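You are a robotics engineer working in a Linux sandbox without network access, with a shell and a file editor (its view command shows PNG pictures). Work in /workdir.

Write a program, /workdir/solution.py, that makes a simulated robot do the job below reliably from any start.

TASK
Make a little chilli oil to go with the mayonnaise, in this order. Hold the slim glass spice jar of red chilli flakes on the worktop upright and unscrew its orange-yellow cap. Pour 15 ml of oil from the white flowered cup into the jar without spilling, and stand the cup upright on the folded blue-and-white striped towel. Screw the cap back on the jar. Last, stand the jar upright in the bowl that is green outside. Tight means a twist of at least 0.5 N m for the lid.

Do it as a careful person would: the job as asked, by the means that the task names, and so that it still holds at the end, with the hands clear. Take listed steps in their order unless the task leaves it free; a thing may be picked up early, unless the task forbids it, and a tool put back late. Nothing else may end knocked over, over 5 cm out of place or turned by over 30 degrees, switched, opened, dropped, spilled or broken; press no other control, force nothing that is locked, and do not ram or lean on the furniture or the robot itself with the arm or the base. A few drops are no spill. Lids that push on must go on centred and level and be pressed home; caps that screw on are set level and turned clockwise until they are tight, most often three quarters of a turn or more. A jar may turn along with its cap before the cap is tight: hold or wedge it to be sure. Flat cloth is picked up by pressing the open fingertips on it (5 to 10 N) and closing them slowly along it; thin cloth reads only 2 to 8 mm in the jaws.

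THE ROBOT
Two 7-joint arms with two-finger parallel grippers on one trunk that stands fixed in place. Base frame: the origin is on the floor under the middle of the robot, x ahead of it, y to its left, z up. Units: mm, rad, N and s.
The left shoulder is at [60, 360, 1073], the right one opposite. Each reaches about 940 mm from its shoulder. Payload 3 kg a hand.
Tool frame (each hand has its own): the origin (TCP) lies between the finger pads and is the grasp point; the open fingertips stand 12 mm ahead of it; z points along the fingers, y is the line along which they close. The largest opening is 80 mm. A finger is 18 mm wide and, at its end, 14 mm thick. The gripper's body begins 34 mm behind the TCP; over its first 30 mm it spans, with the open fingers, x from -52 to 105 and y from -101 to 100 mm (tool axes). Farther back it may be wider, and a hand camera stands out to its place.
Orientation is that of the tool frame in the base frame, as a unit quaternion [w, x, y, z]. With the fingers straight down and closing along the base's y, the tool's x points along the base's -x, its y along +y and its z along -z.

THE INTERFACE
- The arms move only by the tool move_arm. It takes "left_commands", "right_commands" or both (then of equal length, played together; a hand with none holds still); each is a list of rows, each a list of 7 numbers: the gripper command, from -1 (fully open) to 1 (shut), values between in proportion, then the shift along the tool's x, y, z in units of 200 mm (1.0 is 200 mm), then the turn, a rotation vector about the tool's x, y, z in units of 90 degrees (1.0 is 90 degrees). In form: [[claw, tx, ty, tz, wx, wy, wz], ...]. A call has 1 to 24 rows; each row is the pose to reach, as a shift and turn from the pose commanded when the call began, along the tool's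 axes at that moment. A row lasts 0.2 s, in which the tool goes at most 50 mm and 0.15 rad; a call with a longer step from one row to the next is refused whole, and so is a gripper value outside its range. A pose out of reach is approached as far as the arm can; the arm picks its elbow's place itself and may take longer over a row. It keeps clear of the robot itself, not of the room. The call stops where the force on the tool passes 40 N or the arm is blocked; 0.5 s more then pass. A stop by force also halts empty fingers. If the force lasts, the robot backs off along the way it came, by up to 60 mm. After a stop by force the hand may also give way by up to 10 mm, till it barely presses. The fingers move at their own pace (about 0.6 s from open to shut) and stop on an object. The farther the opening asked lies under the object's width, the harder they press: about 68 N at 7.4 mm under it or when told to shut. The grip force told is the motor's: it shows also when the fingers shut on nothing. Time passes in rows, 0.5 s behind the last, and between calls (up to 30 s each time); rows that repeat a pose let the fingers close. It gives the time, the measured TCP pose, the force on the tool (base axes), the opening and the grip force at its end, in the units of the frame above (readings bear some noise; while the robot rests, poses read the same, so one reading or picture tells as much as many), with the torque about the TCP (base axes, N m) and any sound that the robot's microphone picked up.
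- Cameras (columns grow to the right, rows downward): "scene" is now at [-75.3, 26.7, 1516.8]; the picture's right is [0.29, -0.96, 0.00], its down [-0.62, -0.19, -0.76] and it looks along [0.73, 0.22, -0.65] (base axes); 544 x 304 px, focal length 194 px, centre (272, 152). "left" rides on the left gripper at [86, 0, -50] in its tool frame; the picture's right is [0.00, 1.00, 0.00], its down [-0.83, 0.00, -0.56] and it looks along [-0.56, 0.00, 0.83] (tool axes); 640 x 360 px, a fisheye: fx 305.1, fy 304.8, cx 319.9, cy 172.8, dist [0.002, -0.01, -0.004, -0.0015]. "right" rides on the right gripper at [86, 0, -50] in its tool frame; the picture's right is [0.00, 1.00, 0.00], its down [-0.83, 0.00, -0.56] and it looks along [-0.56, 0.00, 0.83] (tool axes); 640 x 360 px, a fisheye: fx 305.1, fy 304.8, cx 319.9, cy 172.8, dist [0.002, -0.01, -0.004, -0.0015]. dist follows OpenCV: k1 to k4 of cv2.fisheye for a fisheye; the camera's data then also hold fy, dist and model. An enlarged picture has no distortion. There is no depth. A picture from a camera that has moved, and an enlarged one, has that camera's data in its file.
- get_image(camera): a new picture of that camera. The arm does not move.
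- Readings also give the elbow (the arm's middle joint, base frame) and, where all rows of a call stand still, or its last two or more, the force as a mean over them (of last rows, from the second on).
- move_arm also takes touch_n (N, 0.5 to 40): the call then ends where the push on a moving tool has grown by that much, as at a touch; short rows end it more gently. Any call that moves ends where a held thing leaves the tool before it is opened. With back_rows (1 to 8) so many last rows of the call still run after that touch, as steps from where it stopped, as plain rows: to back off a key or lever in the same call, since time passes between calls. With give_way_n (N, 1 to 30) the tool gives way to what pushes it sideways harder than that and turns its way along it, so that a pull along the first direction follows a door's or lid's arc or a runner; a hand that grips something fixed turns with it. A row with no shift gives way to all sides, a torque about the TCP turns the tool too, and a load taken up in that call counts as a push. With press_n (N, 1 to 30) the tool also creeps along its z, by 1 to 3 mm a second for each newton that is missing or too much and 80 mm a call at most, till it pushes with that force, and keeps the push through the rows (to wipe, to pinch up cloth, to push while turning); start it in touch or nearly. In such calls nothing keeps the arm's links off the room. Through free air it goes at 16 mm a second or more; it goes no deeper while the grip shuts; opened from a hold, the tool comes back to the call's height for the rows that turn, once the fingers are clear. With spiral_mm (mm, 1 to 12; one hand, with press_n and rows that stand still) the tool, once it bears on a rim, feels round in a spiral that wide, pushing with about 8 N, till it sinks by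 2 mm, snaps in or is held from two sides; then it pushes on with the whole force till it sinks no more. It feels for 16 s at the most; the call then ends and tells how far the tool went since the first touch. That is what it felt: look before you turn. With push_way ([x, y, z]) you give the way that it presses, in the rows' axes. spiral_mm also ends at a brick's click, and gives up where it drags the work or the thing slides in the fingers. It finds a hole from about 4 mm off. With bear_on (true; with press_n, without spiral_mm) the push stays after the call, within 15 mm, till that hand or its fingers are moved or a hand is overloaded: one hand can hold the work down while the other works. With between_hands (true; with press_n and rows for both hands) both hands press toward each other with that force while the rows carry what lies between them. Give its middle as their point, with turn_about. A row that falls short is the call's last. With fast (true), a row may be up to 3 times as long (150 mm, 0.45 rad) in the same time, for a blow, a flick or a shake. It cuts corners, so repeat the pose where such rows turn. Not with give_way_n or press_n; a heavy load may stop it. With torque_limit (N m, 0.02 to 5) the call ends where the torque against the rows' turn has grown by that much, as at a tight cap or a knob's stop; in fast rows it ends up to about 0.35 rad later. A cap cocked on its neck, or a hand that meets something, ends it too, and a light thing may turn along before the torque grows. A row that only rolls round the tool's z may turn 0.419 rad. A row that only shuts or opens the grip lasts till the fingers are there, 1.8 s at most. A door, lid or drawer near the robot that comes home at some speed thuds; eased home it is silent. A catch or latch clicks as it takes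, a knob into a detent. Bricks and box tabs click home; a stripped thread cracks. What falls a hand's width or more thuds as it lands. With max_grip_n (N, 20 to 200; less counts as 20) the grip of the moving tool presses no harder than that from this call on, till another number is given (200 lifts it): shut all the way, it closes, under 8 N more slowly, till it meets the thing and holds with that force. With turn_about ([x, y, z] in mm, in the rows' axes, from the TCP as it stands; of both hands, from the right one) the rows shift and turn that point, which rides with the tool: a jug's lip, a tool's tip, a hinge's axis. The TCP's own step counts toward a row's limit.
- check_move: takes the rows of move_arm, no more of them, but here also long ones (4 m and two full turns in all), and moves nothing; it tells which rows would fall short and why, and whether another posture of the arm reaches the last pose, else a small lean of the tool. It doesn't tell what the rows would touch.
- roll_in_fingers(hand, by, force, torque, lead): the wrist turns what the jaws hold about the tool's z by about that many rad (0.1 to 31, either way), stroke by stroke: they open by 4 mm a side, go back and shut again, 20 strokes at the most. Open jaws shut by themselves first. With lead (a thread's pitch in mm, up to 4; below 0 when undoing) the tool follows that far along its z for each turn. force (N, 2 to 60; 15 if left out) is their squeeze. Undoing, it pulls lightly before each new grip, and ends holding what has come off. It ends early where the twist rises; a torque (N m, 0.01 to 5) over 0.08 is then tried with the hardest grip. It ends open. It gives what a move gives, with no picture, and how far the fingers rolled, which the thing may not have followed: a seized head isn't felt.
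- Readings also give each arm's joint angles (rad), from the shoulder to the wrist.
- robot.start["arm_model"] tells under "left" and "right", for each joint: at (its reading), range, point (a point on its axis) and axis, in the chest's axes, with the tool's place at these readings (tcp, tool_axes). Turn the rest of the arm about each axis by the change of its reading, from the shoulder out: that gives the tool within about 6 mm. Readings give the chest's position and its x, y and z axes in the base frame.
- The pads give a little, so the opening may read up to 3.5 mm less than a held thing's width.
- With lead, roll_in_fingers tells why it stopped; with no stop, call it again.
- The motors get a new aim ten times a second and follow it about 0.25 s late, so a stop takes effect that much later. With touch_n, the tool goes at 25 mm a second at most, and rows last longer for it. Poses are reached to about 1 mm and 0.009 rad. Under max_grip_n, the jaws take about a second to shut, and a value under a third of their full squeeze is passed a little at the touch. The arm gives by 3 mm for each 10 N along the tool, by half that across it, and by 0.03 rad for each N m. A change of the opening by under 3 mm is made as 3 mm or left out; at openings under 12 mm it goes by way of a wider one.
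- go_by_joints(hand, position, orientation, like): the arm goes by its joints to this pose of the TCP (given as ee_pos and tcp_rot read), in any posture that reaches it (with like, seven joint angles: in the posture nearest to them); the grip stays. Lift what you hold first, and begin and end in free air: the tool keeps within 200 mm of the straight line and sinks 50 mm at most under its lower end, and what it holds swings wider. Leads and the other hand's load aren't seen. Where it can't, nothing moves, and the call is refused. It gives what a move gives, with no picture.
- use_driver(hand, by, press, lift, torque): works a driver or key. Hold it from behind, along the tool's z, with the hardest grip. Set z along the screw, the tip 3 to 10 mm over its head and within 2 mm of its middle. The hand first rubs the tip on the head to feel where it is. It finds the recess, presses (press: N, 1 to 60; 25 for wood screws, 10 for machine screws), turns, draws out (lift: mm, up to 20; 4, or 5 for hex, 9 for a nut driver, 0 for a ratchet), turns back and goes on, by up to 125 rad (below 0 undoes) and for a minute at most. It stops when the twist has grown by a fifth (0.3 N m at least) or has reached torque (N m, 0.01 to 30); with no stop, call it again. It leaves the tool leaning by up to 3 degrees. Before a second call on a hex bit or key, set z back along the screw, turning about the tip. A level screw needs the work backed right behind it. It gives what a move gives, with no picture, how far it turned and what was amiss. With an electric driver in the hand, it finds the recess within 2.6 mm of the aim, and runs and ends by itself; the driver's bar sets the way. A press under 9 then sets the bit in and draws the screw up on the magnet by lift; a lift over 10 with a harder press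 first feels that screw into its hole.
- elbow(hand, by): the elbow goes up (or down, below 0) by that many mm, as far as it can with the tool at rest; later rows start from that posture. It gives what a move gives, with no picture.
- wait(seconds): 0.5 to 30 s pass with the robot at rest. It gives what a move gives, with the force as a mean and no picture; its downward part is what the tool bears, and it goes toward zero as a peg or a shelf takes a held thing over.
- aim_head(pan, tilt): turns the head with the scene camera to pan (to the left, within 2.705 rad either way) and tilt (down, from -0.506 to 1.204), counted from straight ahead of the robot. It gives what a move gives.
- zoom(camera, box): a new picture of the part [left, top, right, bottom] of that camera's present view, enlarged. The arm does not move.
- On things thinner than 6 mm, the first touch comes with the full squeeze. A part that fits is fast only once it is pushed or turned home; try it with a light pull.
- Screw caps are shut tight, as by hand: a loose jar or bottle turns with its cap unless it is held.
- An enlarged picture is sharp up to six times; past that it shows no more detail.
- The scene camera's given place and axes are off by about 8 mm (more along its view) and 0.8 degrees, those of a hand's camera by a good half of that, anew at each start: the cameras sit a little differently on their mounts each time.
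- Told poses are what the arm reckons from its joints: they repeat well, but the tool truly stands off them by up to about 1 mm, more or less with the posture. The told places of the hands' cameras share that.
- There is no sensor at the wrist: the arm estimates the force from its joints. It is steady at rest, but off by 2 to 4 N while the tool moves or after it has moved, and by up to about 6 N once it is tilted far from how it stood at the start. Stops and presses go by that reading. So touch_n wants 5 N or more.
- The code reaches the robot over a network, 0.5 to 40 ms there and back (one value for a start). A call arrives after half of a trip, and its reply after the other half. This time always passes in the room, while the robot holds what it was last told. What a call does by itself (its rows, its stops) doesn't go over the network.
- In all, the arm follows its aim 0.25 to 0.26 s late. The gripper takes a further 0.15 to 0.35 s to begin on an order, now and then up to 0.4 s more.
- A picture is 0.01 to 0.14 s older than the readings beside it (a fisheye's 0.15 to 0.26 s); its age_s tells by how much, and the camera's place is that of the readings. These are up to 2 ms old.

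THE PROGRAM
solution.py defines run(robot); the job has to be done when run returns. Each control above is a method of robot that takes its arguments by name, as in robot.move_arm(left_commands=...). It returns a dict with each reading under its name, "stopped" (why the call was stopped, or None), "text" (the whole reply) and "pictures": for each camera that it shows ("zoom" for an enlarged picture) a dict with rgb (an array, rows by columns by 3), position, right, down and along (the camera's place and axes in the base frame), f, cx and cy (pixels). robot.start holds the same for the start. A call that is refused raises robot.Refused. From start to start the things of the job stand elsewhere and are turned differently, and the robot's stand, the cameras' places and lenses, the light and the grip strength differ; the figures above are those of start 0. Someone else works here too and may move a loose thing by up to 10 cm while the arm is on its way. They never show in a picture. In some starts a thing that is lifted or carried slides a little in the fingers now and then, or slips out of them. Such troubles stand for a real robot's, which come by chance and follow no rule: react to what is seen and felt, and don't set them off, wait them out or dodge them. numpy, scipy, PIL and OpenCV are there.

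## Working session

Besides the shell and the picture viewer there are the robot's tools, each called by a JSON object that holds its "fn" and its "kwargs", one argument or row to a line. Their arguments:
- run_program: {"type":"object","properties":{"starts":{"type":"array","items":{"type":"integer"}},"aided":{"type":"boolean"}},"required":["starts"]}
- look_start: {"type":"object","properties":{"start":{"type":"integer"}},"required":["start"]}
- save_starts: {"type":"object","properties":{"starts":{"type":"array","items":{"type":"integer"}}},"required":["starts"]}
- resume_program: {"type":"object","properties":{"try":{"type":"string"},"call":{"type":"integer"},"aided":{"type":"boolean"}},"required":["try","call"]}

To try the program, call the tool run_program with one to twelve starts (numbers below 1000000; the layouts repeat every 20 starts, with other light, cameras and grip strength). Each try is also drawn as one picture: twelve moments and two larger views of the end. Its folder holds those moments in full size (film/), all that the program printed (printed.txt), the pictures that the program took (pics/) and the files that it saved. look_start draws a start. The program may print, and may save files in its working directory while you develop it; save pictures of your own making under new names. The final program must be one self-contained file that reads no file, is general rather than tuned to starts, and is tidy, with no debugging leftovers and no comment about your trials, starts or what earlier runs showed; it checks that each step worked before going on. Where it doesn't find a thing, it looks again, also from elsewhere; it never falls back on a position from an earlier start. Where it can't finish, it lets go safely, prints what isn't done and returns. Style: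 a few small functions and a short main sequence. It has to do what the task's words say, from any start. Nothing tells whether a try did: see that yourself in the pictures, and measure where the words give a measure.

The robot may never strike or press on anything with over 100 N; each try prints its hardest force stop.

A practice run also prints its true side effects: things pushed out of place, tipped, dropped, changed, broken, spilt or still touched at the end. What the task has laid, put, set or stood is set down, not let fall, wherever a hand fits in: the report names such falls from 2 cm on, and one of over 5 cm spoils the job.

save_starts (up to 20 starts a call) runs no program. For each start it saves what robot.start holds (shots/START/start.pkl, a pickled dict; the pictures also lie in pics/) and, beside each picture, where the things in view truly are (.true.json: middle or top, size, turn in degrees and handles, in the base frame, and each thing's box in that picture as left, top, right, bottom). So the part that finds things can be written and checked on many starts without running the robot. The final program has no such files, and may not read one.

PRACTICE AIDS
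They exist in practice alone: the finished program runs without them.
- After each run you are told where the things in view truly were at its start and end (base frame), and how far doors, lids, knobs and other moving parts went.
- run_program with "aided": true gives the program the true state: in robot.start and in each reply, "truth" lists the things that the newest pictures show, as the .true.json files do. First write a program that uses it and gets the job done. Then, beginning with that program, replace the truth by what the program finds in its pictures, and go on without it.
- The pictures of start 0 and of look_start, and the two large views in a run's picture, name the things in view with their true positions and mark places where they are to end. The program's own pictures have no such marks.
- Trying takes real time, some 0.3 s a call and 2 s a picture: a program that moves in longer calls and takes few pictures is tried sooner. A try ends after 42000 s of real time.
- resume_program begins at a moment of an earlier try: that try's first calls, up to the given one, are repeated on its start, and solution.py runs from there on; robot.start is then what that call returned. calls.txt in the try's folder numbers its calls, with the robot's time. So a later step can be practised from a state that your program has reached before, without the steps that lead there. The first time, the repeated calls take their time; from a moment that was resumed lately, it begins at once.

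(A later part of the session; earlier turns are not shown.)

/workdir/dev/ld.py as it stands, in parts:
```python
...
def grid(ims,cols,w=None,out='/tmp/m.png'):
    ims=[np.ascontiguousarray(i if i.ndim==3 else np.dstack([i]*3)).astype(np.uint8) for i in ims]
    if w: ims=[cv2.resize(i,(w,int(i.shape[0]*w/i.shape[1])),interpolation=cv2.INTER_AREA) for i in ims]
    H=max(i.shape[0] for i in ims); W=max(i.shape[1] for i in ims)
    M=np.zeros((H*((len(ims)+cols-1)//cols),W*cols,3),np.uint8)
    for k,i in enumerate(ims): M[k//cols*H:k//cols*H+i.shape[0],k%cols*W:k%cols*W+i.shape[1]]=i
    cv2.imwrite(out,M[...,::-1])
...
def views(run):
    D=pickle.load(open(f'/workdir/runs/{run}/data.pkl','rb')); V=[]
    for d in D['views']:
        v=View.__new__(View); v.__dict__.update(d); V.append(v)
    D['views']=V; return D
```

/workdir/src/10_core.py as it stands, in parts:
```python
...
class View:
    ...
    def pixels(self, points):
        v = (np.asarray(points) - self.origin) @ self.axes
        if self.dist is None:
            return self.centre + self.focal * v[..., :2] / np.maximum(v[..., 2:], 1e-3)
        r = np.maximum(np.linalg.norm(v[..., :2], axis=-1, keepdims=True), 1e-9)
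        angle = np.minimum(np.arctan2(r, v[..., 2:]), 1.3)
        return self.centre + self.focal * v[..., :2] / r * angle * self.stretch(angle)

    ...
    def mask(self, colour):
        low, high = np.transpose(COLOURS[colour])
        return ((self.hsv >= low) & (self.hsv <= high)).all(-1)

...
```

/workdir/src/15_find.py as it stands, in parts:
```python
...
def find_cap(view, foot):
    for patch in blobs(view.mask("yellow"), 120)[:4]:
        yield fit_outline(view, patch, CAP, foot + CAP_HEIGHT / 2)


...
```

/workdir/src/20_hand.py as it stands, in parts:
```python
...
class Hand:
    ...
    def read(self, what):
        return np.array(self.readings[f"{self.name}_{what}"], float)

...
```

```bash
cd /workdir; echo S0; tail -6 runs/016_start0/log.txt | cut -c1-330; grep -m1 -B3 -A1 "STOP\|short" runs/016_start0/log.txt | cut -c1-300; echo S1; grep -B2 -A1 STOP runs/016_start1/log.txt | cut -c1-260 | tail -8; echo S17;  grep -m2 -B1 STOP runs/016_start17/log.txt | cut -c1-260; echo S14; grep -m1 -B4 "spot jar 1 NOT" runs/016_start14/log.txt | cut -c1-200
```

```text
S0
63.8 l clear_hands/park/travel [ 768.1   26.1 1057.1  119.7   -0.5] op 80.0 F [-1.5 -1.9 -2.3] Mz -0.13   ['left hand out of reach, approached as far as the arm can: row 1 (row 1: the arm is stretched; short by 33.0 mm and 0.0 rad)', "left joints allow a turn about the tool's z of: [2.967, -2.618]"]
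66.3 r persist/survey/travel [ 540.1 -190.2 1220.6  180.    30.1] op 80.0 F [1.2 0.1 0.3] Mz 0.03   ["right joints allow a turn about the tool's z of: [1.745, -4.014]"]
  view 9 {'cap': array([907., 316., 994.]), 'cap_rot': (56.0, 0), 'jar': array([907., 316., 950.]), 'jar_rot': (56.0, 0), 'cup': array([781.6,  17.4, 943. ])}
67.1 l persist/survey/travel [ 767.1   26.2 1061.   119.7   -0.5] op 80.0 F [-2.6  0.6 -1.8] Mz -0.07   ['left hand out of reach, approached as far as the arm can: row 1 (row 1: the arm is stretched; short by 29.0 mm and 0.0 rad)', "left joints allow a turn about the tool's z of: [2.967, -2.618]"]
69.6 r clear_hands/park/travel [ 419.5 -399.9 1219.7  180.     0. ] op 80.0 F [-0.5 -1.  -1. ] Mz 0.24   ["right joints allow a turn about the tool's z of: [3.316, -4.712]"]
70.3 l clear_hands/park/travel [ 766.1   25.9 1064.3  119.7   -0.5] op 80.0 F [-0.6  0.3 -1.1] Mz 0.03   ['left hand out of reach, approached as far as the arm can: row 1 (row 1: the arm is stretched; short by 25.0 mm and 0.0 rad)', "left joints allow a turn about the tool's z of: [2.967, -2.618]"]
28.8 l move_cup_aside/shift/carry [586.7 -44.9 995.5  98.   -0. ] op 75.0 F [-2.   1.  -3.8] Mz -0.03   ["left joints allow a turn about the tool's z of: [3.316, -2.967]"]
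32.5 l move_cup_aside/shift/carry [778.1  21.2 996.  120.2   0.1] op 75.0 F [-1.7  1.2 -4.3] Mz 0.0   ["left joints allow a turn about the tool's z of: [0.175, 0.0]"]
34.9 l move_cup_aside/shift/set_down [780.9  19.2 975.9 120.3   0.1] op 75.0 F [-1.4 -0.1 -3.5] Mz 0.0 {'touch_n': 10}  ["left joints allow a turn about the tool's z of: [0.0, 0.0]"]
37.4 l move_cup_aside/shift/set_down [781.5  18.7 971.2 119.7  -0. ] op 75.0 F [-2.1 -0.7 -5.3] Mz -0.13 {'touch_n': 6} STOP stopped in row 10 (left hand): the force on the tool changed by as much as was asked; the commanded pose now lies on the row's line, as far along as the tool got ["left joints
39.0 l clear_work_spot/move_cup_aside/shift/let_go/grip [781.2  19.6 970.9 119.7  -0. ] op 80.0 F [-1.4  0.1 -2.3] Mz -0.08   ["left joints allow a turn about the tool's z of: [3.142, -2.793]"]
S1
24.8 l weigh/take_from_above/take [612.5  40.9 995.8 150.5   0.3] op 53.1 F [-1.6 -0.5  2.3] Mz 0.08 {'touch_n': 12}  ["left joints allow a turn about the tool's z of: [4.189, -2.094]"]
26.6 l persist/weigh/take_from_above/take/grip [612.4  40.8 995.9 150.5   0.3] op 39.0 F [-1.6 -0.6  2.3] Mz 0.08   ["left joints allow a turn about the tool's z of: [4.189, -2.094]"]
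28.5 l persist/weigh/carry [ 611.7   41.8 1102.7  149.9   -0.1] op 0.0 F [-0.4 -0.6  0.4] Mz 0.04  STOP stopped in row 8 (left hand): the held thing left the tool; the commanded pose is now the measured one ["left joints allow a turn about the tool's z of: [4.
29.6 r clear_hands/park/travel [ 420.1 -400.3 1220.7  180.3    0.2] op 80.1 F [-0.9  0.3 -0.9] Mz -0.18   ["right joints allow a turn about the tool's z of: [3.316, -4.712]"]
S17
42.3 l weigh/clear_hands/set_down [ 585.2  113.6 1001.4  154.9    0. ] op 38.6 F [ 1.  -1.3 -1.5] Mz -0.11 {'touch_n': 10}  ["left joints allow a turn about the tool's z of: [3.665, -2.094]"]
44.5 l weigh/clear_hands/set_down [585.8 114.  996.  154.9  -0. ] op 38.6 F [ 1.1 -1.4  0.4] Mz -0.15 {'touch_n': 6} STOP stopped in row 8 (left hand): the force on the tool changed by as much as was asked; the commanded pose now lies on the row's line, as far
--
86.6 l clear_work_spot/shift/set_down [ 539.7   -0.1 1001.2  143.     0.2] op 38.6 F [ 2.7 -1.6 -0.4] Mz 0.04 {'touch_n': 10}  ["left joints allow a turn about the tool's z of: [4.189, -2.094]"]
88.9 l clear_work_spot/shift/set_down [539.9  -0.2 996.1 142.9   0.2] op 38.6 F [ 2.7 -1.8  1. ] Mz 0.02 {'touch_n': 6} STOP stopped in row 9 (left hand): the force on the tool changed by as much as was asked; the commanded pose now lies on the row's line, as 
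S14
71.2 r confirm/park/travel [ 420.8 -401.1 1218.3  180.2   -0.2] op 80.0 F [-1.1  0.2 -0.6] Mz -0.04   ["right joints allow a turn about the tool's z of: [3.316, -4.712]"]
75.8 l take/sight/travel [ 655.8   13.4 1089.9  259.8   84. ] op 80.0 F [-2.1  2.2  0.8] Mz 0.67   ["left joints allow a turn about the tool's z of: [4.538, -1.047]"]
77.5 l take/sight/travel [656.7  13.  972.7 260.2  83.9] op 80.0 F [-0.2  4.2  1. ] Mz 0.5   ["left joints allow a turn about the tool's z of: [4.363, -1.222]"]
  view 8 {'cap': array([640., -79., 994.]), 'cap_rot': (-13.0, 0), 'jar': array([640., -79., 950.]), 'jar_rot': (-13.0, 0), 'cup': array([460.2, -61.4, 943. ])}
  spot jar 1 NOT tight 
```

```bash
cd /workdir
python3 - <<'E'
exec(open('dev/ld.py').read())
D=views('016_start14'); v=D['views'][8]; print(list(find_cap(v,985)))
im=v.rgb.copy(); m=v.mask('yellow'); im2=im.copy(); im2[m]=(255,0,255)
D=views('016_start1'); W=[w for w in D['views'][5:] if (abs(w.pixels([625,110,922.])-[320,180])<[250,140]).all()]
print(len(W)); ims=[im[60:300,160:480],im2[60:300,160:480]]
for w in W[:2]:
    x,y=w.pixels([625,110,922.]).astype(int); ims.append(cv2.resize(np.pad(w.rgb,((100,100),(100,100),(0,0)))[y+40:y+160,x+20:x+180],None,fx=2,fy=2))
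grid(ims,4)
E
```

```text
[(array([639.94, -76.42, 994.  ]), np.float64(0.42952413002741385))]
9
```

View /tmp/m.png

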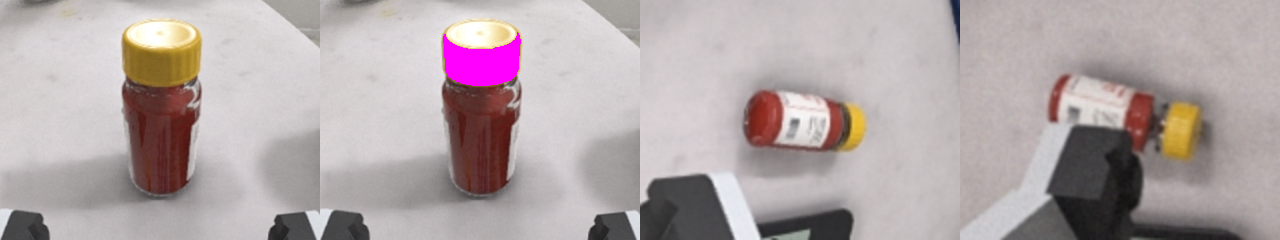

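```bash
cd /workdir; wc -l src/*.py; cat src/00*.py src/10_core.py src/15_find.py 2>/dev/null
```

```text
  160 src/10_core.py
  151 src/15_find.py
  146 src/20_hand.py
   90 src/30_kitchen.py
  123 src/40_handling.py
  138 src/50_cap.py
  125 src/60_pour.py
  103 src/90_main.py
 1036 total
"""Chilli oil: open the spice jar, pour 15 ml of oil into it, shut it and stand it in the bowl.

Lengths are in mm, angles in degrees. A hand's attitude is given by its yaw (the bearing of its
camera side) and its lean about the closing line: 0 is straight down, positive lifts the camera.
"""
from contextlib import suppress
from functools import cached_property

import cv2
import numpy as np
from scipy import ndimage
from scipy.optimize import least_squares
from scipy.spatial.transform import Rotation

TOP = 900.0                             # height of the worktop
JAR_HEIGHT, JAR_RADIUS, NECK_RADIUS = 100.0, 21.5, 16.3
CAP_HEIGHT, CAP_RADIUS, CAP_SEAT = 18.0, 19.5, 85.0
CUP_HEIGHT, CUP_RADIUS, CUP_BORE = 85.0, 37.3, 33.75
BOWL_HEIGHT, BOWL_RADIUS, BOWL_FLOOR = 68.0, 74.0, 8.0
TOWEL_HEIGHT, TOWEL_SIDE = 17.0, 160.0
UP = np.array([0.0, 0.0, 1.0])

# Ranges of hue, saturation and value, with the worktop as white.
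COLOURS = {
    "yellow": ((38, 56), (0.5, 1), (0.6, 9)),
    "red": ((-15, 18), (0.45, 1), (0.15, 9)),
    "olive": ((35, 75), (0.3, 1), (0.1, 0.55)),
    "green": ((62, 160), (0.08, 1), (0.15, 9)),
    "cream": ((25, 75), (0.05, 0.3), (0.6, 9)),
    "blue": ((208, 232), (0.3, 1), (0.25, 9)),
    "pale": ((-40, 320), (0, 0.2), (0.55, 9)),
}


class Trouble(Exception):
    """A step could not be done."""


# ---------------------------------------------------------------- geometry

def heading(angle):
    angle = np.radians(angle)
    return np.stack([np.cos(angle), np.sin(angle), np.zeros_like(angle)], -1)


def bearing(v):
    return np.degrees(np.arctan2(v[1], v[0]))


def wrap(angle):
    return (angle + 180) % 360 - 180


def unit(v):
    return v / np.linalg.norm(v, axis=-1, keepdims=True)


def at(place, z):
    return np.array([place[0], place[1], z], float)


def apart(a, b):
    return np.linalg.norm(np.subtract(a, b)[..., :2], axis=-1)


def attitude(yaw, lean):
    c, s = np.cos(np.radians(lean)), np.sin(np.radians(lean))
    x, z = c * heading(yaw) + s * UP, s * heading(yaw) - c * UP
    return np.column_stack([x, np.cross(z, x), z])


def ring(radius, z=0.0, n=60):
    return radius * heading(np.arange(n) * 360 / n) + z * UP


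def lattice(*spans):
    return np.stack(np.meshgrid(*spans, indexing="ij"), -1).reshape(-1, 3).astype(float)


# ---------------------------------------------------------------- pictures

class View:
    """A picture with its camera's true place."""

    def __init__(self, picture, shift=0.0):
        self.rgb = picture["rgb"]
        self.origin = np.asarray(picture["position"]) + shift
        self.axes = np.column_stack([picture[k] for k in ("right", "down", "along")])
        self.focal = np.array([picture["f"], picture.get("fy", picture["f"])])
        self.centre = np.array([picture["cx"], picture["cy"]])
        self.dist = picture["dist"] if picture.get("model") == "fisheye" else None
        self.size = np.array(self.rgb.shape[1::-1])

    def stretch(self, angle):
        return 1 + sum(k * angle ** (2 * i + 2) for i, k in enumerate(self.dist))

    def pixels(self, points):
        v = (np.asarray(points) - self.origin) @ self.axes
        if self.dist is None:
            return self.centre + self.focal * v[..., :2] / np.maximum(v[..., 2:], 1e-3)
        r = np.maximum(np.linalg.norm(v[..., :2], axis=-1, keepdims=True), 1e-9)
        angle = np.minimum(np.arctan2(r, v[..., 2:]), 1.3)
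        return self.centre + self.focal * v[..., :2] / r * angle * self.stretch(angle)

    def rays(self, pixels):
        v = (np.asarray(pixels) - self.centre) / self.focal
        r = np.maximum(np.linalg.norm(v, axis=-1, keepdims=True), 1e-9)
        angle = np.arctan(r) if self.dist is None else r / self.stretch(r / self.stretch(r))
        return np.concatenate([v / r * np.sin(angle), np.cos(angle)], -1) @ self.axes.T

    def on_level(self, pixels, z):
        rays = self.rays(pixels)
        return self.origin + rays * (z - self.origin[2]) / np.minimum(rays[..., 2:], -1e-3)

    def sample(self, image, points):
        """The image's values where these points show; 0 outside the picture."""
        return ndimage.map_coordinates(image * 1.0, np.moveaxis(self.pixels(points), -1, 0)[::-1], order=1)

    @cached_property
    def hsv(self):
        rgb = cv2.GaussianBlur(self.rgb.astype(np.float32), (0, 0), 0.7)
        pale = rgb[(rgb.min(2) > 0.7 * rgb.max(2)) & (rgb.min(2) > 50)]
        white = np.percentile(pale if len(pale) else rgb + 1, 70, axis=0).astype(np.float32)
        hsv = cv2.cvtColor(rgb / white, cv2.COLOR_RGB2HSV)
        hsv[..., 0] = (hsv[..., 0] + 40) % 360 - 40
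        return hsv

    def mask(self, colour):
        low, high = np.transpose(COLOURS[colour])
        return ((self.hsv >= low) & (self.hsv <= high)).all(-1)

    @cached_property
    def edges(self):
        """Each pixel's edge as a complex number: twice its direction, and up to 1 in size."""
        shade = np.log(self.rgb.mean(2) + 20)
        slope = sum(part * ndimage.gaussian_filter(shade, 0.9, order) for part, order in ((1, (1, 0)), (-1j, (0, 1))))
        return slope ** 2 / (abs(slope) ** 2 + 0.012 ** 2)

    def follows(self, curves):
        """How well the picture's edges run along each point of these curves, from -1 to 1."""
        way = np.gradient(self.pixels(curves) @ [1, 1j], axis=-1)
        return (self.sample(self.edges, curves) * np.exp(-2j * np.angle(way))).real

    def trace(self, curve, reach):
        """The rays to the sharpest edge that runs within so many pixels of a curve."""
        middle = self.pixels(curve)
        across = unit(np.gradient(middle, axis=0))[:, ::-1] * [1, -1]
        pixels = middle[:, None] + np.arange(-reach, reach, 0.2)[:, None] * across[:, None]
        shade = ndimage.map_coordinates(np.log(self.rgb[..., 2] + 40.0), pixels.T[::-1], order=1, mode="nearest").T
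        sharpest = abs(ndimage.gaussian_filter(shade, (1.5, 5), (0, 1))).argmax(1)
        return self.rays(pixels[range(len(curve)), sharpest][((middle > reach) & (middle < self.size - reach)).all(1)])


def blobs(mask, least):
    """The pixels of each patch of a mask, the largest first."""
    labels, _ = ndimage.label(mask, np.ones((3, 3)))
    sizes = np.bincount(labels.ravel())
    return [np.argwhere(labels == k)[:, ::-1] for k in np.argsort(-sizes) if k and sizes[k] >= least]


# ---------------------------------------------------------------- finding things
# Each finder yields places with a score; from 0.55 on, the picture shows the thing there.

CAP = np.r_[ring(CAP_RADIUS, -9), ring(CAP_RADIUS, 7.5), ring(CAP_RADIUS - 1.2, 9)]


def fit_rim(view, guess, radii, span):
    """The middle of the level rim near the guess, and how well the picture shows it."""
    rim = np.array([ring(radius) for radius in radii])
    for step in (span / 30, 0.2):
        steps = np.arange(-span, span + step / 2, step)
        middles = guess + lattice(steps, steps, [0])
        scores = view.follows(middles[:, None, None] + rim).mean((1, 2))
        guess, span = middles[scores.argmax()], 1.6
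    return guess, scores.max()


def fit_circle(view, middle, axes, radius, reach):
    """Shift a circle till it lies on the edge near it. Returns its middle, and the share of it that fits."""
    rays, normal = view.trace(middle + ring(radius, n=240) @ axes.T, reach), axes[:, 2]

    def misfit(trial):
        way = trial - view.origin
        return np.linalg.norm(rays * (way @ normal / (rays @ normal))[:, None] - way, axis=1) - radius

    fit = least_squares(misfit, middle, loss="cauchy", f_scale=0.15)
    return fit.x, np.mean(abs(fit.fun) < 0.3)


def fit_outline(view, patch, shape, z):
    """Slide a convex shape along a level till its outline matches the patch."""
    ways = ring(1, n=24)[:, :2].T
    seen = (patch @ ways).max(0) + 0.5

    def misfit(trial):
        return (view.pixels(at(trial, z) + shape) @ ways).max(0) - seen + trial[2]

    fit = least_squares(misfit, [*view.on_level(patch.mean(0), z)[:2], 0], loss="soft_l1", f_scale=0.7)
    blur = max(abs(fit.x[2]) - 1, 0)
    return at(fit.x, z), 1 - 4 * (2 * np.abs(fit.fun).mean() + blur) / np.sqrt(len(patch) / np.pi)


def find_cap(view, foot):
    for patch in blobs(view.mask("yellow"), 120)[:4]:
        yield fit_outline(view, patch, CAP, foot + CAP_HEIGHT / 2)


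def find_mouth(view):
    flakes = ndimage.binary_dilation(view.mask("red"), iterations=2)
    for patch in blobs(flakes, 150)[:3]:
        guess = at(view.on_level(patch.mean(0), TOP + 60), TOP + JAR_HEIGHT)
        place, score = fit_rim(view, guess, (NECK_RADIUS,), 24)
        yield place, score * min(1, 2 * view.sample(flakes, at(place, TOP + 66) + ring(10)).mean())


def find_cup(view, towel):
    for patch in blobs(view.mask("olive"), 40)[:3]:
        oil = view.on_level(patch.mean(0), TOP + 30)
        foot = TOP + TOWEL_HEIGHT * (towel is not None and apart(oil, towel) < 85)
        yield fit_rim(view, at(oil, foot + CUP_HEIGHT), (CUP_BORE, CUP_RADIUS), 42)


def find_bowl(view):
    green = ndimage.binary_dilation(view.mask("green"), iterations=2)
    for patch in blobs(ndimage.binary_opening(view.mask("cream"), iterations=3), 700)[:3]:
        guess = at(view.on_level(patch.mean(0), TOP + 55), TOP + BOWL_HEIGHT)
        place, score = fit_rim(view, guess, (BOWL_RADIUS,), 45)
        yield place, score * min(1, 4 * view.sample(green, place + ring(BOWL_RADIUS)).mean())


def find_towel(view):
    stripes = view.mask("blue")
    for patch in blobs(ndimage.binary_dilation(stripes, iterations=12), 1500)[:2]:
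        points = view.on_level(patch[stripes[patch[:, 1], patch[:, 0]]], TOP + TOWEL_HEIGHT)
        middle, sides, _ = cv2.minAreaRect(points[:, :2].astype(np.float32))
        yield at(middle, TOP + TOWEL_HEIGHT), 1 - np.abs(np.subtract(sides, TOWEL_SIDE)).sum() / 70


def find_handle(views, rim):
    """The bearing of the cup's handle: the pictures' edges must run along both sides of its bow."""
    angles, arc = np.arange(0, 360, 2.0), np.radians(np.linspace(-60, 80, 24))[:, None]
    bow = rim + heading(angles)[:, None] * (45 + 21.5 * np.cos(arc)) + (22 * np.sin(arc) - 31.5) * UP
    total = np.zeros(len(angles))
    for view in views:
        sight = view.origin - bow
        aside = 4.3 * unit(np.cross(np.gradient(bow, axis=1), sight))
        shown = apart(bow + sight * (rim - bow)[..., 2:] / sight[..., 2:], rim) > CUP_RADIUS + 3
        scores = ((view.follows(bow + aside) + view.follows(bow - aside)) * shown).sum(1) / (shown.sum(1) + 4)
        total += ndimage.maximum_filter1d(scores, 3, mode="wrap")
    return angles[total.argmax()]


def bare_worktop(view):
    """The largest pale patch that no edge cuts."""
    plain = ndimage.binary_opening(view.mask("pale") & (abs(view.edges) < 0.7), np.ones((5, 5)))
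    bare = np.zeros_like(plain)
    for patch in blobs(plain, 1)[:1]:
        bare[patch[:, 1], patch[:, 0]] = True
    return ndimage.binary_closing(bare, iterations=5)


class Thing:
    """Something on the worktop, the room it takes and where it was last seen."""

    def __init__(self, name, finder, radius, height, width=None):
        self.name, self.finder, self.radius, self.height, self.width = name, finder, radius, height, width
        self.place = None

    def spot(self, views):
        """Take the place from the best sighting; returns the pictures that show the thing there."""
        seen = [(score, place, view) for view in views for place, score in self.finder(view)
                if score > 0.55 and 280 < place[0] < 1050 and abs(place[1]) < 650]
        if seen:
            self.place = max(seen, key=lambda sighting: sighting[0])[1]
        return list({view for _, place, view in seen if apart(place, self.place) < 15})

    def bulk(self):
        """Upright cylinders (place, radius, top) that hold the thing."""
        return [(self.place, self.radius, TOP + self.height)]


class Jar(Thing):
    def __init__(self):
        super().__init__("jar", self.find, JAR_RADIUS + 2, JAR_HEIGHT + 7, 2 * CAP_RADIUS)
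        self.state = "tight"            # or "loose", or "open"

    def find(self, view):
        return find_mouth(view) if self.state == "open" else find_cap(view, TOP + CAP_SEAT + 4 * (self.state == "loose"))

    def spot(self, views):
        if self.state != "tight" and len(views) > 1:
            capped = any(score > 0.55 for view in views for _, score in find_cap(view, TOP + CAP_SEAT + 4))
            self.state = "loose" if capped else "open"
        return super().spot(views)


class Cup(Thing):
    def __init__(self, towel):
        super().__init__("cup", lambda view: find_cup(view, towel.place), 72, CUP_HEIGHT, 2 * CUP_RADIUS)
        self.handle = None

    def spot(self, views):
        views = super().spot(views)
        if views:
            self.handle = find_handle(views, self.place)
        return views

    def bulk(self):
        return [(self.place, CUP_RADIUS + 3, self.place[2]), (self.place + 54 * heading(self.handle), 20, self.place[2] - 5)]
```

```bash
cd /workdir; cat src/20_hand.py src/30_kitchen.py
```

```text
# ---------------------------------------------------------------- the hands

CLEAR = TOP + 190                       # a height at which a hand passes over the things of the job
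PAD = np.array([-2.0, 46.0, 4.0])       # the middle of an open finger's dark pad, in tool axes


class Hand:
    """One arm with its gripper and camera."""

    def __init__(self, robot, name, readings):
        self.robot, self.name, self.readings = robot, name, readings
        self.side = 1 if name == "left" else -1
        self.shoulder = np.array([60, 360 * self.side, 1073])
        self.claw = -1.0
        self.yaw = 180.0
        self.lens = np.zeros(3)         # how far the camera sits from its told place, in tool axes
        self.brightest = 0.0
        self.trail = []                 # the poses through which it has carried what it holds
        self.calibrate(View(readings["pictures"][name]))

    def call(self, tool, **arguments):
        try:
            reply = getattr(self.robot, tool)(**arguments)
        except self.robot.Refused as refusal:
            raise Trouble(f"the {self.name} arm refused: {refusal}") from None
        self.readings.update(reply)
        return reply

    def read(self, what):
        return np.array(self.readings[f"{self.name}_{what}"], float)

    @property
    def place(self):
        return self.read("ee_pos")

    @property
    def axes(self):
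        return Rotation.from_quat(np.roll(self.read("tcp_rot"), -1)).as_matrix()

    @property
    def pose(self):
        """Place, yaw and lean. The yaw is counted on from the last one, so the wrist never winds up."""
        x, y, z = self.axes.T
        self.yaw += wrap(bearing(y) + 90 - self.yaw)
        return np.r_[self.place, self.yaw, np.degrees(np.arctan2(x[2], -z[2]))]

    def rows(self, poses):
        axes, place = self.axes, self.place
        return [[self.claw, *(axes.T @ (pose[:3] - place) / 200).tolist(),
                 *(Rotation.from_matrix(axes.T @ attitude(*pose[3:])).as_rotvec(degrees=True) / 90).tolist()]
                for pose in poses]

    def follow(self, poses, **limits):
        """Go through these poses, one a row. True if nothing stopped the hand."""
        poses = [*poses, poses[-1], poses[-1]]
        for first in range(0, len(poses), 24):
            part = poses[first:first + 24]
            reply = self.call("move_arm", **{self.name + "_commands": self.rows(part)}, **limits)
            if np.abs(self.pose - part[-1]).max() > 8 or reply["stopped"]:
                return False
        return True

    def move(self, goal, speed=200.0, spin=35.0, **limits):
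        """Go straight to a pose. True if nothing stopped the hand."""
        start = self.pose
        way = goal - start
        steps = int(np.ceil(5 * max(np.linalg.norm(way[:3]) / speed, np.hypot(*way[3:]) / spin, 0.1)))
        marks = np.convolve(np.ones(steps), [1, 1] if steps > 2 else [1]).cumsum()
        return self.follow(start + np.outer(marks / marks[-1], way), **limits)

    def route(self, goal):
        """Up, over and down to a pose."""
        start, top = self.pose, max(CLEAR, min(self.place[2], goal[2]))
        if np.abs(goal - start).max() < 30:
            return [goal]
        legs = [raised(pose, top - pose[2]) for pose in (start, goal) if pose[2] < top - 1]
        return [*legs, goal]

    def can(self, first, *further):
        """Whether the arm could travel to a pose and go on through further ones."""
        poses = [self.pose]
        for goal in (*self.route(first), *further):
            steps = int(np.hypot(*(goal - poses[-1])[3:]) // 60) + 1
            poses += list(np.linspace(poses[-1], goal, steps + 1)[1:])
        return "every row is in reach" in self.robot.check_move(**{self.name + "_commands": self.rows(poses[1:])})["text"]

    def travel(self, goal):
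        for pose in self.route(goal):
            if not self.move(pose):
                raise Trouble(f"the {self.name} hand did not get through")

    def park(self):
        self.travel(np.array([420, 400 * self.side, TOP + 320, 180, 0]))

    def grip(self, opening, **limits):
        """Drive the jaws to an opening; returns the one they came to."""
        self.claw = 1 - opening / 40
        self.call("move_arm", **{self.name + "_commands": [[self.claw, 0, 0, 0, 0, 0, 0]]}, **limits)
        return float(self.read("opening"))

    def look_closely(self, box):
        return View(self.call("zoom", camera=self.name, box=box)["pictures"]["zoom"], self.axes @ self.lens)

    def look(self):
        picture = self.call("get_image", camera=self.name)["pictures"][self.name]
        if self.read("opening") > 79.5:
            self.calibrate(View(picture))
        return View(picture, self.axes @ self.lens)

    def calibrate(self, view):
        """The pads are dark in every picture; the rays to them tell where the camera truly sits."""
        shade = view.rgb.max(2)
        self.brightest = np.maximum(self.brightest, shade / np.percentile(shade[:, 120:520], 85))
        dark = blobs(ndimage.binary_opening(self.brightest < 0.45, np.ones((7, 7))), 900)
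        across, offsets = [], []
        for side in (-1, 1):
            pad = self.place + self.axes @ (PAD * [1, side, 1])
            patch = min(dark, key=lambda p: np.linalg.norm(p.mean(0) - view.pixels(pad)), default=[])
            if not 1400 < len(patch) < 3400:
                return
            ray = unit(view.rays(patch).mean(0))
            across.append(np.eye(3) - np.outer(ray, ray))
            offsets.append(across[-1] @ (pad - view.origin))
        self.lens = self.axes.T @ np.linalg.lstsq(np.vstack(across), np.hstack(offsets), rcond=None)[0]


def posed(place, z, yaw, lean):
    return np.array([place[0], place[1], z, yaw, lean], float)


def raised(pose, by):
    return pose + [0, 0, by, 0, 0]


def moved(pose, by):
    return pose + [by[0], by[1], 0, 0, 0]


def turned(pose, by):
    return pose + [0, 0, 0, by, 0]


def backed(pose, by):
    return pose - by * np.r_[attitude(*pose[3:])[:, 2], 0, 0]


# ---------------------------------------------------------------- the worktop

# Balls (x, y, z in tool axes, radius) that fill an open hand and its wrist.
HAND_PARTS = np.array([
    (0, 47, 2, 12), (0, -47, 2, 12), (0, 68, -22, 16), (0, -68, -22, 16), (0, 85, -54, 20), (0, -85, -54, 20),
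    (0, 45, -54, 20), (0, -45, -54, 20), (-34, 0, -65, 22), (87, 0, -51, 27), (0, 0, -110, 55), (0, 0, -165, 55),
    (0, 0, -220, 70), (0, 0, -290, 70)])

# Where the hands look at the worktop from (x, y, yaw, lean); the later ones serve when a thing is not found.
VANTAGES = [
    [("right", 540, -190, 180, 30), ("left", 540, 260, 180, 30), ("right", 610, -120, 180, 8),
     ("left", 640, 210, 180, 4)],
    [("right", 560, -330, 180, 20), ("left", 620, 90, 180, 22), ("left", 700, 130, 165, 0), ("left", 640, 380, 180, 12)],
    [("left", 470, 330, 150, 15), ("right", 470, -40, 210, 25), ("right", 480, -300, 200, 0)],
]
SPOTS = lattice(np.arange(280, 900, 10), np.arange(-400, 500, 10), [TOP])


def room(poses, bulks):
    """The least gap between a hand at these poses and upright cylinders."""
    balls = np.array([pose[:3] + HAND_PARTS[:, :3] @ attitude(*pose[3:]).T for pose in poses])
    return min((np.maximum(apart(balls, place) - radius, balls[..., 2] - top) - HAND_PARTS[:, 3]).min()
               for place, radius, top in bulks)


def gap(places, bulks):
    """The least level distance between these places and upright cylinders."""
    return min(np.min(apart(places, place)) - radius for place, radius, _ in bulks)


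class Kitchen:
    """The two hands and what is known of the things."""

    def __init__(self, robot):
        readings = dict(robot.start)
        self.left, self.right = Hand(robot, "left", readings), Hand(robot, "right", readings)
        self.cap = Thing("cap", lambda view: find_cap(view, TOP), CAP_RADIUS, CAP_HEIGHT, 2 * CAP_RADIUS)
        self.bowl = Thing("bowl", find_bowl, BOWL_RADIUS + 2, BOWL_HEIGHT)
        self.towel = Thing("towel", find_towel, 0.7 * TOWEL_SIDE, TOWEL_HEIGHT)
        self.jar, self.cup = Jar(), Cup(self.towel)
        self.leeway = None              # for each of the SPOTS, how far the worktop is bare round it
        self.shunned = []               # spots that no hand could bring a thing to
        self.oil_to_keep = None         # the depth of oil that is to stay in the cup

    def survey(self):
        """Find the things and map the bare worktop."""
        views, missing = [], [self.jar, self.cap, self.towel, self.cup, self.bowl]
        for vantages in VANTAGES:
            for name, x, y, yaw, lean in vantages:
                hand = getattr(self, name)
                hand.travel(np.array([x, y, TOP + 320, yaw, lean]))
                views.append(hand.look())
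                if vantages is not VANTAGES[0]:
                    hand.park()
            self.left.park()
            self.right.park()
            missing = [thing for thing in missing if not thing.spot(views)]
            if not missing or missing == [self.cap] and self.jar.state != "open":
                bare = np.any([view.sample(bare_worktop(view), SPOTS) > 0.5 for view in views], 0)
                self.leeway = 10 * ndimage.distance_transform_edt(np.pad(bare.reshape(-1, 90), 1))[1:-1, 1:-1].ravel()
                return
        raise Trouble(f"the {missing[-1].name} is nowhere to be seen")

    def bare_spots(self, leeway, x, y):
        """Places within these ranges with that much bare worktop round them."""
        inside = ((SPOTS >= (x[0], y[0], 0)) & (SPOTS <= (x[1], y[1], TOP)) & (SPOTS % 20 == 0)).all(1)
        return [spot for spot in SPOTS[inside & (self.leeway >= leeway)]
                if all(apart(spot, shunned) > 70 for shunned in self.shunned)]

    def others(self, *but):
        """What a hand or a carried thing must keep clear of."""
        things = [self.jar, self.cup, self.bowl] + [self.cap] * (self.jar.state == "open")
        return [bulk for thing in things if thing not in but for bulk in thing.bulk()]

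    def way(self, thing, start, goal):
        """The poses that carry a thing low from start to goal, round the others if they are in the way."""
        def margin(*stops):
            line = np.concatenate([np.linspace(a[:3], b[:3], 16) for a, b in zip(stops, stops[1:])])
            return gap(line, self.others(thing)) - thing.radius

        enough = min(15, margin(start, start) - 2, margin(goal, goal) - 2)
        if margin(start, goal) > enough:
            return [goal]
        vias = [via for via in self.bare_spots(20, (340, 760), (-300, 420)) if margin(start, via, goal) > enough]
        if not vias:
            raise Trouble(f"there is no free way for the {thing.name}")
        via = min(vias, key=lambda via: apart(via, start[:3]) + apart(via, goal[:3]))
        return [np.r_[via[:2], (start[2:] + goal[2:]) / 2], goal]
```

```bash
cd /workdir; cat src/40_handling.py src/50_cap.py
```

```text
# ---------------------------------------------------------------- taking, carrying and setting down

LIFT = 25                               # things are carried this low over the worktop


def sight(hand, thing, vantage):
    """Look at the thing from close by, and follow it till the hand is lined up. Returns how far it was off."""
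    planned = thing.place
    for _ in range(3):
        before = thing.place
        hand.travel(moved(vantage, before - planned))
        if not thing.spot([hand.look()]) or apart(thing.place, planned) > 25:
            raise Trouble(f"the {thing.name} is not where it was")
        if apart(thing.place, before) < 4:
            break
    return thing.place - planned


def take(hand, thing, pose, standoff=60, width=None, vantage=None):
    """Correct the pose by a close look, go in and grip. Returns the pose."""
    pose = moved(pose, sight(hand, thing, backed(pose, standoff) if vantage is None else vantage))
    hand.grip(min(thing.width + 14, 80))
    if vantage is not None:
        hand.travel(backed(pose, standoff))
    hand.move(backed(pose, 35), speed=80)
    if not hand.move(pose, touch_n=12):
        raise Trouble(f"the hand met something at the {thing.name}")
    if abs(hand.grip(0) - (width or thing.width)) > 4:
        raise Trouble(f"the fingers missed the {thing.name}")
    hand.trail = [pose]
    return pose


def carry(hand, thing, poses):
    for pose in poses:
        if not hand.move(pose, speed=90, spin=25) or abs(hand.read("opening") - thing.width) > 8:
            raise Trouble(f"the {thing.name} slipped or met something")
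        hand.trail.append(pose)


def set_down(hand, pose):
    """Lower what the hand holds till it stands. Returns how far above the pose that was."""
    if hand.move(raised(pose, 5), touch_n=10):
        hand.move(raised(pose, -4), speed=6, touch_n=6)
    return hand.place[2] - pose[2]


def let_go(hand):
    hand.grip(min(hand.read("opening") + 14, 80))
    hand.trail = []
    hand.move(backed(hand.pose, 60), speed=100)
    hand.grip(80)


def clear_hands(kitchen):
    """Put back whatever is being carried, let go and withdraw."""
    for hand in (kitchen.right, kitchen.left):
        if len(hand.trail) > 1 and hand.read("opening") > 15:
            for pose in hand.trail[:0:-1]:
                hand.move(pose, speed=60, spin=20)
            set_down(hand, hand.trail[0])
        if hand.claw > -1:
            let_go(hand)
        hand.park()


def confirm(hand, thing, goal):
    if not thing.spot([hand.look()]) or apart(thing.place, goal) > 25:
        raise Trouble(f"the {thing.name} does not stand where it was put")
    hand.park()


def ways_from_above(kitchen, thing, start, end, turns):
    """Hands and poses that could bring a thing from one gripping point to another, the handiest first."""
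    hands = sorted((kitchen.right, kitchen.left), key=lambda hand: apart([start, end], hand.shoulder).max())
    for lean in (0, -15) if min(start[2], end[2]) < TOP + 40 else (0, -15, -30):
        for hand in hands:
            here, there = (180 + bearing(place - hand.shoulder) for place in (start, end))
            if turns:
                across = [wrap(thing.handle + angle - here) for angle in (0, 180, 30, -30, 150, -150)]
                yaws = sorted(((here + by, here + by + turn) for by in across for turn in turns),
                              key=lambda pair: max(abs(pair[0] - here), abs(pair[1] - there)))[:4]
            else:
                yaws = [(here + by, there + by) for by in (0, 35, -35, 70, -70)]
            for first, last in yaws:
                yield hand, np.r_[start, first, lean], np.r_[end, last, lean]


def take_from_above(kitchen, thing, height, goal, turns=(), lift=LIFT):
    """Grip a thing at this height so that the fingers can go on to the goal. Returns the hand and both its poses."""
    bulks = kitchen.others(thing) if thing is kitchen.cup else kitchen.others(kitchen.jar, kitchen.cap)
    for hand, start, end in ways_from_above(kitchen, thing, at(thing.place, height), goal, turns):
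        if room([start, end], bulks) > 8 and hand.can(backed(start, 60), start, raised(start, lift), raised(end, lift), end):
            return hand, take(hand, thing, start), end
    kitchen.shunned.append(goal)
    raise Trouble(f"no hand can move the {thing.name}")


def shift(kitchen, thing, goal, turns=()):
    """Move the shut jar or the cup to another place on the worktop."""
    height = TOP + (GRIP_CAP if thing is kitchen.jar else CUP_HEIGHT - 14)
    hand, start, end = take_from_above(kitchen, thing, height, at(goal, height), turns)
    carry(hand, thing, [raised(start, LIFT), *kitchen.way(thing, raised(start, LIFT), raised(end, LIFT))])
    set_down(hand, end)
    let_go(hand)
    confirm(hand, thing, goal)


def move_cup_aside(kitchen, work_spot, poses):
    """Stand the cup clear of these poses; if possible so that the left hand can take it to pour."""
    cup = kitchen.cup
    spots = [spot for spot in kitchen.bare_spots(55, (380, 800), (-300, 330)) + [cup.place]
             if apart(spot, work_spot) > 165 and gap(spot, kitchen.others(cup)) > cup.radius + 30
             and room(poses, [(spot, cup.radius, TOP + cup.height)]) > 20]
    if not spots:
        raise Trouble("there is no free place for the cup")

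    def cost(spot):
        return apart(spot, cup.place) + 400 * (spot[1] < -150 or spot[0] > 670 + min(spot[1], 0) / 2)

    shift(kitchen, cup, min(spots, key=cost), [wrap(handle - cup.handle) for handle in (30, 60, 90)])


# ---------------------------------------------------------------- the cap

GRIP_CAP = CAP_SEAT + 11                # height of the fingers on the cap of the standing jar
ON_NECK, ON_WORKTOP = TOP + CAP_SEAT + 19, TOP + 15     # and on the loose cap, from above
STROKE, RISE = 66, 0.6                  # one swing of the hand, and the thread's rise in it


def working_poses(place, yaw):
    """The left hand holds the jar from the side; the right one swings round the cap, slanted away from it."""
    first = max(220, yaw - 50)
    return [posed(place - 4 * heading(yaw), TOP + 63, yaw, 84),
            *(posed(place, TOP + GRIP_CAP + 1.5, first + turn, -50) for turn in (0, STROKE / 2, STROKE))]


def working_room(place, yaw):
    hold, *swing = working_poses(place, yaw)
    return [hold, backed(hold, 45), backed(hold, 90), *swing, *(backed(pose, 60) for pose in swing)]


def choose_work_spot(kitchen):
    """Where to work on the jar, and the holding hand's yaw, with room for the cup on the towel too."""
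    jar, cup = kitchen.jar, kitchen.cup
    fixed = kitchen.bowl.bulk() + [(kitchen.towel.place, cup.radius, TOP + TOWEL_HEIGHT + CUP_HEIGHT)]
    spots = kitchen.bare_spots(50, (480, 660), (-80, 180))
    if 465 < jar.place[0] < 675 and -95 < jar.place[1] < 195:
        spots.append(jar.place)

    def cost(choice):
        place, yaw = choice
        poses = working_room(place, yaw)
        cup_gap = room(poses, cup.bulk()) * (apart(place, cup.place) > 150)
        return (25 * max(25 - room(poses, fixed), 0) + min(25 * max(25 - cup_gap, 0), 250)
                + 150 * (place is not jar.place) + 0.4 * apart(place, (540, 50, 0)) + abs(yaw - 275) / 2)

    if not spots:
        raise Trouble("there is no free place to work")
    return min(((place, yaw) for place in spots for yaw in range(250, 301, 10)), key=cost)


def clear_work_spot(kitchen):
    place, yaw = choose_work_spot(kitchen)
    poses = working_room(place, yaw)
    if room(poses, kitchen.cup.bulk()) < 14 or apart(place, kitchen.cup.place) < 150:
        move_cup_aside(kitchen, place, poses)
    if place is not kitchen.jar.place:
        shift(kitchen, kitchen.jar, place)


def grip_jar_and_cap(kitchen, swing):
    """Take the jar with the left hand, and its cap with the right one at the start of this swing."""
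    jar, others = kitchen.jar, kitchen.others(kitchen.jar)
    gaps = {yaw: min(room(working_room(jar.place, yaw), others), 30) for yaw in (270, 280, 260, 290, 250, 300)}
    yaw = max(gaps, key=gaps.get)
    if gaps[yaw] < 3:
        raise Trouble("there is no room for the hands at the jar")
    take(kitchen.left, jar, working_poses(jar.place, yaw)[0], standoff=90, width=2 * JAR_RADIUS - 1)
    _, first, middle, last = working_poses(jar.place, yaw)
    above = posed(jar.place + 70 * heading(middle[3]), CLEAR, middle[3], -25)
    return take(kitchen.right, jar, first if swing > 0 else raised(last, 2), vantage=above)


def regrip(hand, pose):
    hand.grip(2 * CAP_RADIUS + 10)
    if not hand.move(pose) or abs(hand.grip(0) - 2 * CAP_RADIUS) > 4:
        raise Trouble("the fingers lost the cap")


def is_free(hand):
    """Pull at the cap a little: off its thread, it follows the hand."""
    pose = hand.pose
    free = hand.move(raised(pose, 8), speed=8, touch_n=8) and hand.place[2] > pose[2] + 6
    hand.move(pose, speed=15)
    return free


def unscrew(hand, pose, strokes):
    """Swing the gripped cap anticlockwise, these many times and on till it is off its thread."""
    for stroke in range(1, strokes + 7):
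        pose = raised(pose, RISE * (stroke <= strokes))
        if not hand.move(turned(pose, STROKE), spin=25):
            raise Trouble("the cap does not turn")
        if stroke >= strokes and is_free(hand):
            return
        regrip(hand, pose)
    raise Trouble("the cap does not come off")


def tighten(hand, pose):
    """Swing the gripped cap clockwise under a light push till its twist has stopped the hand twice."""
    turn, stops, seated = 0, 0, False
    for _ in range(14):
        swing, twist = (STROKE / 2, 0.9) if seated else (STROKE, 0.55)
        end = raised(turned(pose, -swing), -1.5 - RISE)
        hand.follow(np.linspace(raised(pose, -1.5), end, 22), torque_limit=twist)
        seated = "torque" in str(hand.readings["stopped"])
        turn, stops = turn + pose[3] - hand.pose[3], stops + seated
        if stops == 2:
            break
        pose = raised(pose, -RISE * (turn < 330))
        regrip(hand, pose)
    else:
        raise Trouble("the cap does not get tight")
    if turn < 170:
        regrip(hand, turned(pose, -STROKE))
        unscrew(hand, turned(pose, -STROKE), 4)
        raise Trouble("the cap sat askew")


def lay_cap_down(kitchen):
    jar, cap = kitchen.jar, kitchen.cap
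    spots = [spot for spot in kitchen.bare_spots(50, (400, 760), (-260, 200)) if gap(spot, kitchen.others()) > 115]
    if not spots:
        raise Trouble("there is no free place for the cap")
    goal = min(spots, key=lambda spot: apart(spot, jar.place - (0, 140, 0)))
    hand, start, end = take_from_above(kitchen, jar, ON_NECK, at(goal, ON_WORKTOP))
    carry(hand, cap, [raised(start, 20), raised(end, ON_NECK - ON_WORKTOP + 20), raised(end, 25)])
    set_down(hand, end)
    let_go(hand)
    jar.state = "open"
    confirm(hand, cap, goal)


def put_cap_on(kitchen):
    jar, cap = kitchen.jar, kitchen.cap
    hand, start, end = take_from_above(kitchen, cap, ON_WORKTOP, at(jar.place, ON_NECK))
    carry(hand, cap, [raised(start, ON_NECK - ON_WORKTOP + 25), raised(moved(end, -45 * heading(end[3])), 25)])
    before = jar.place
    if not jar.spot([hand.look()]) or apart(jar.place, before) > 25:
        raise Trouble("the jar is not where it was")
    end = moved(end, jar.place - before)
    carry(hand, cap, [raised(end, 25)])
    if set_down(hand, end) > 5:
        raise Trouble("the cap does not go over the neck")
    let_go(hand)
    jar.state = "loose"
    confirm(hand, jar, end[:3])
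```

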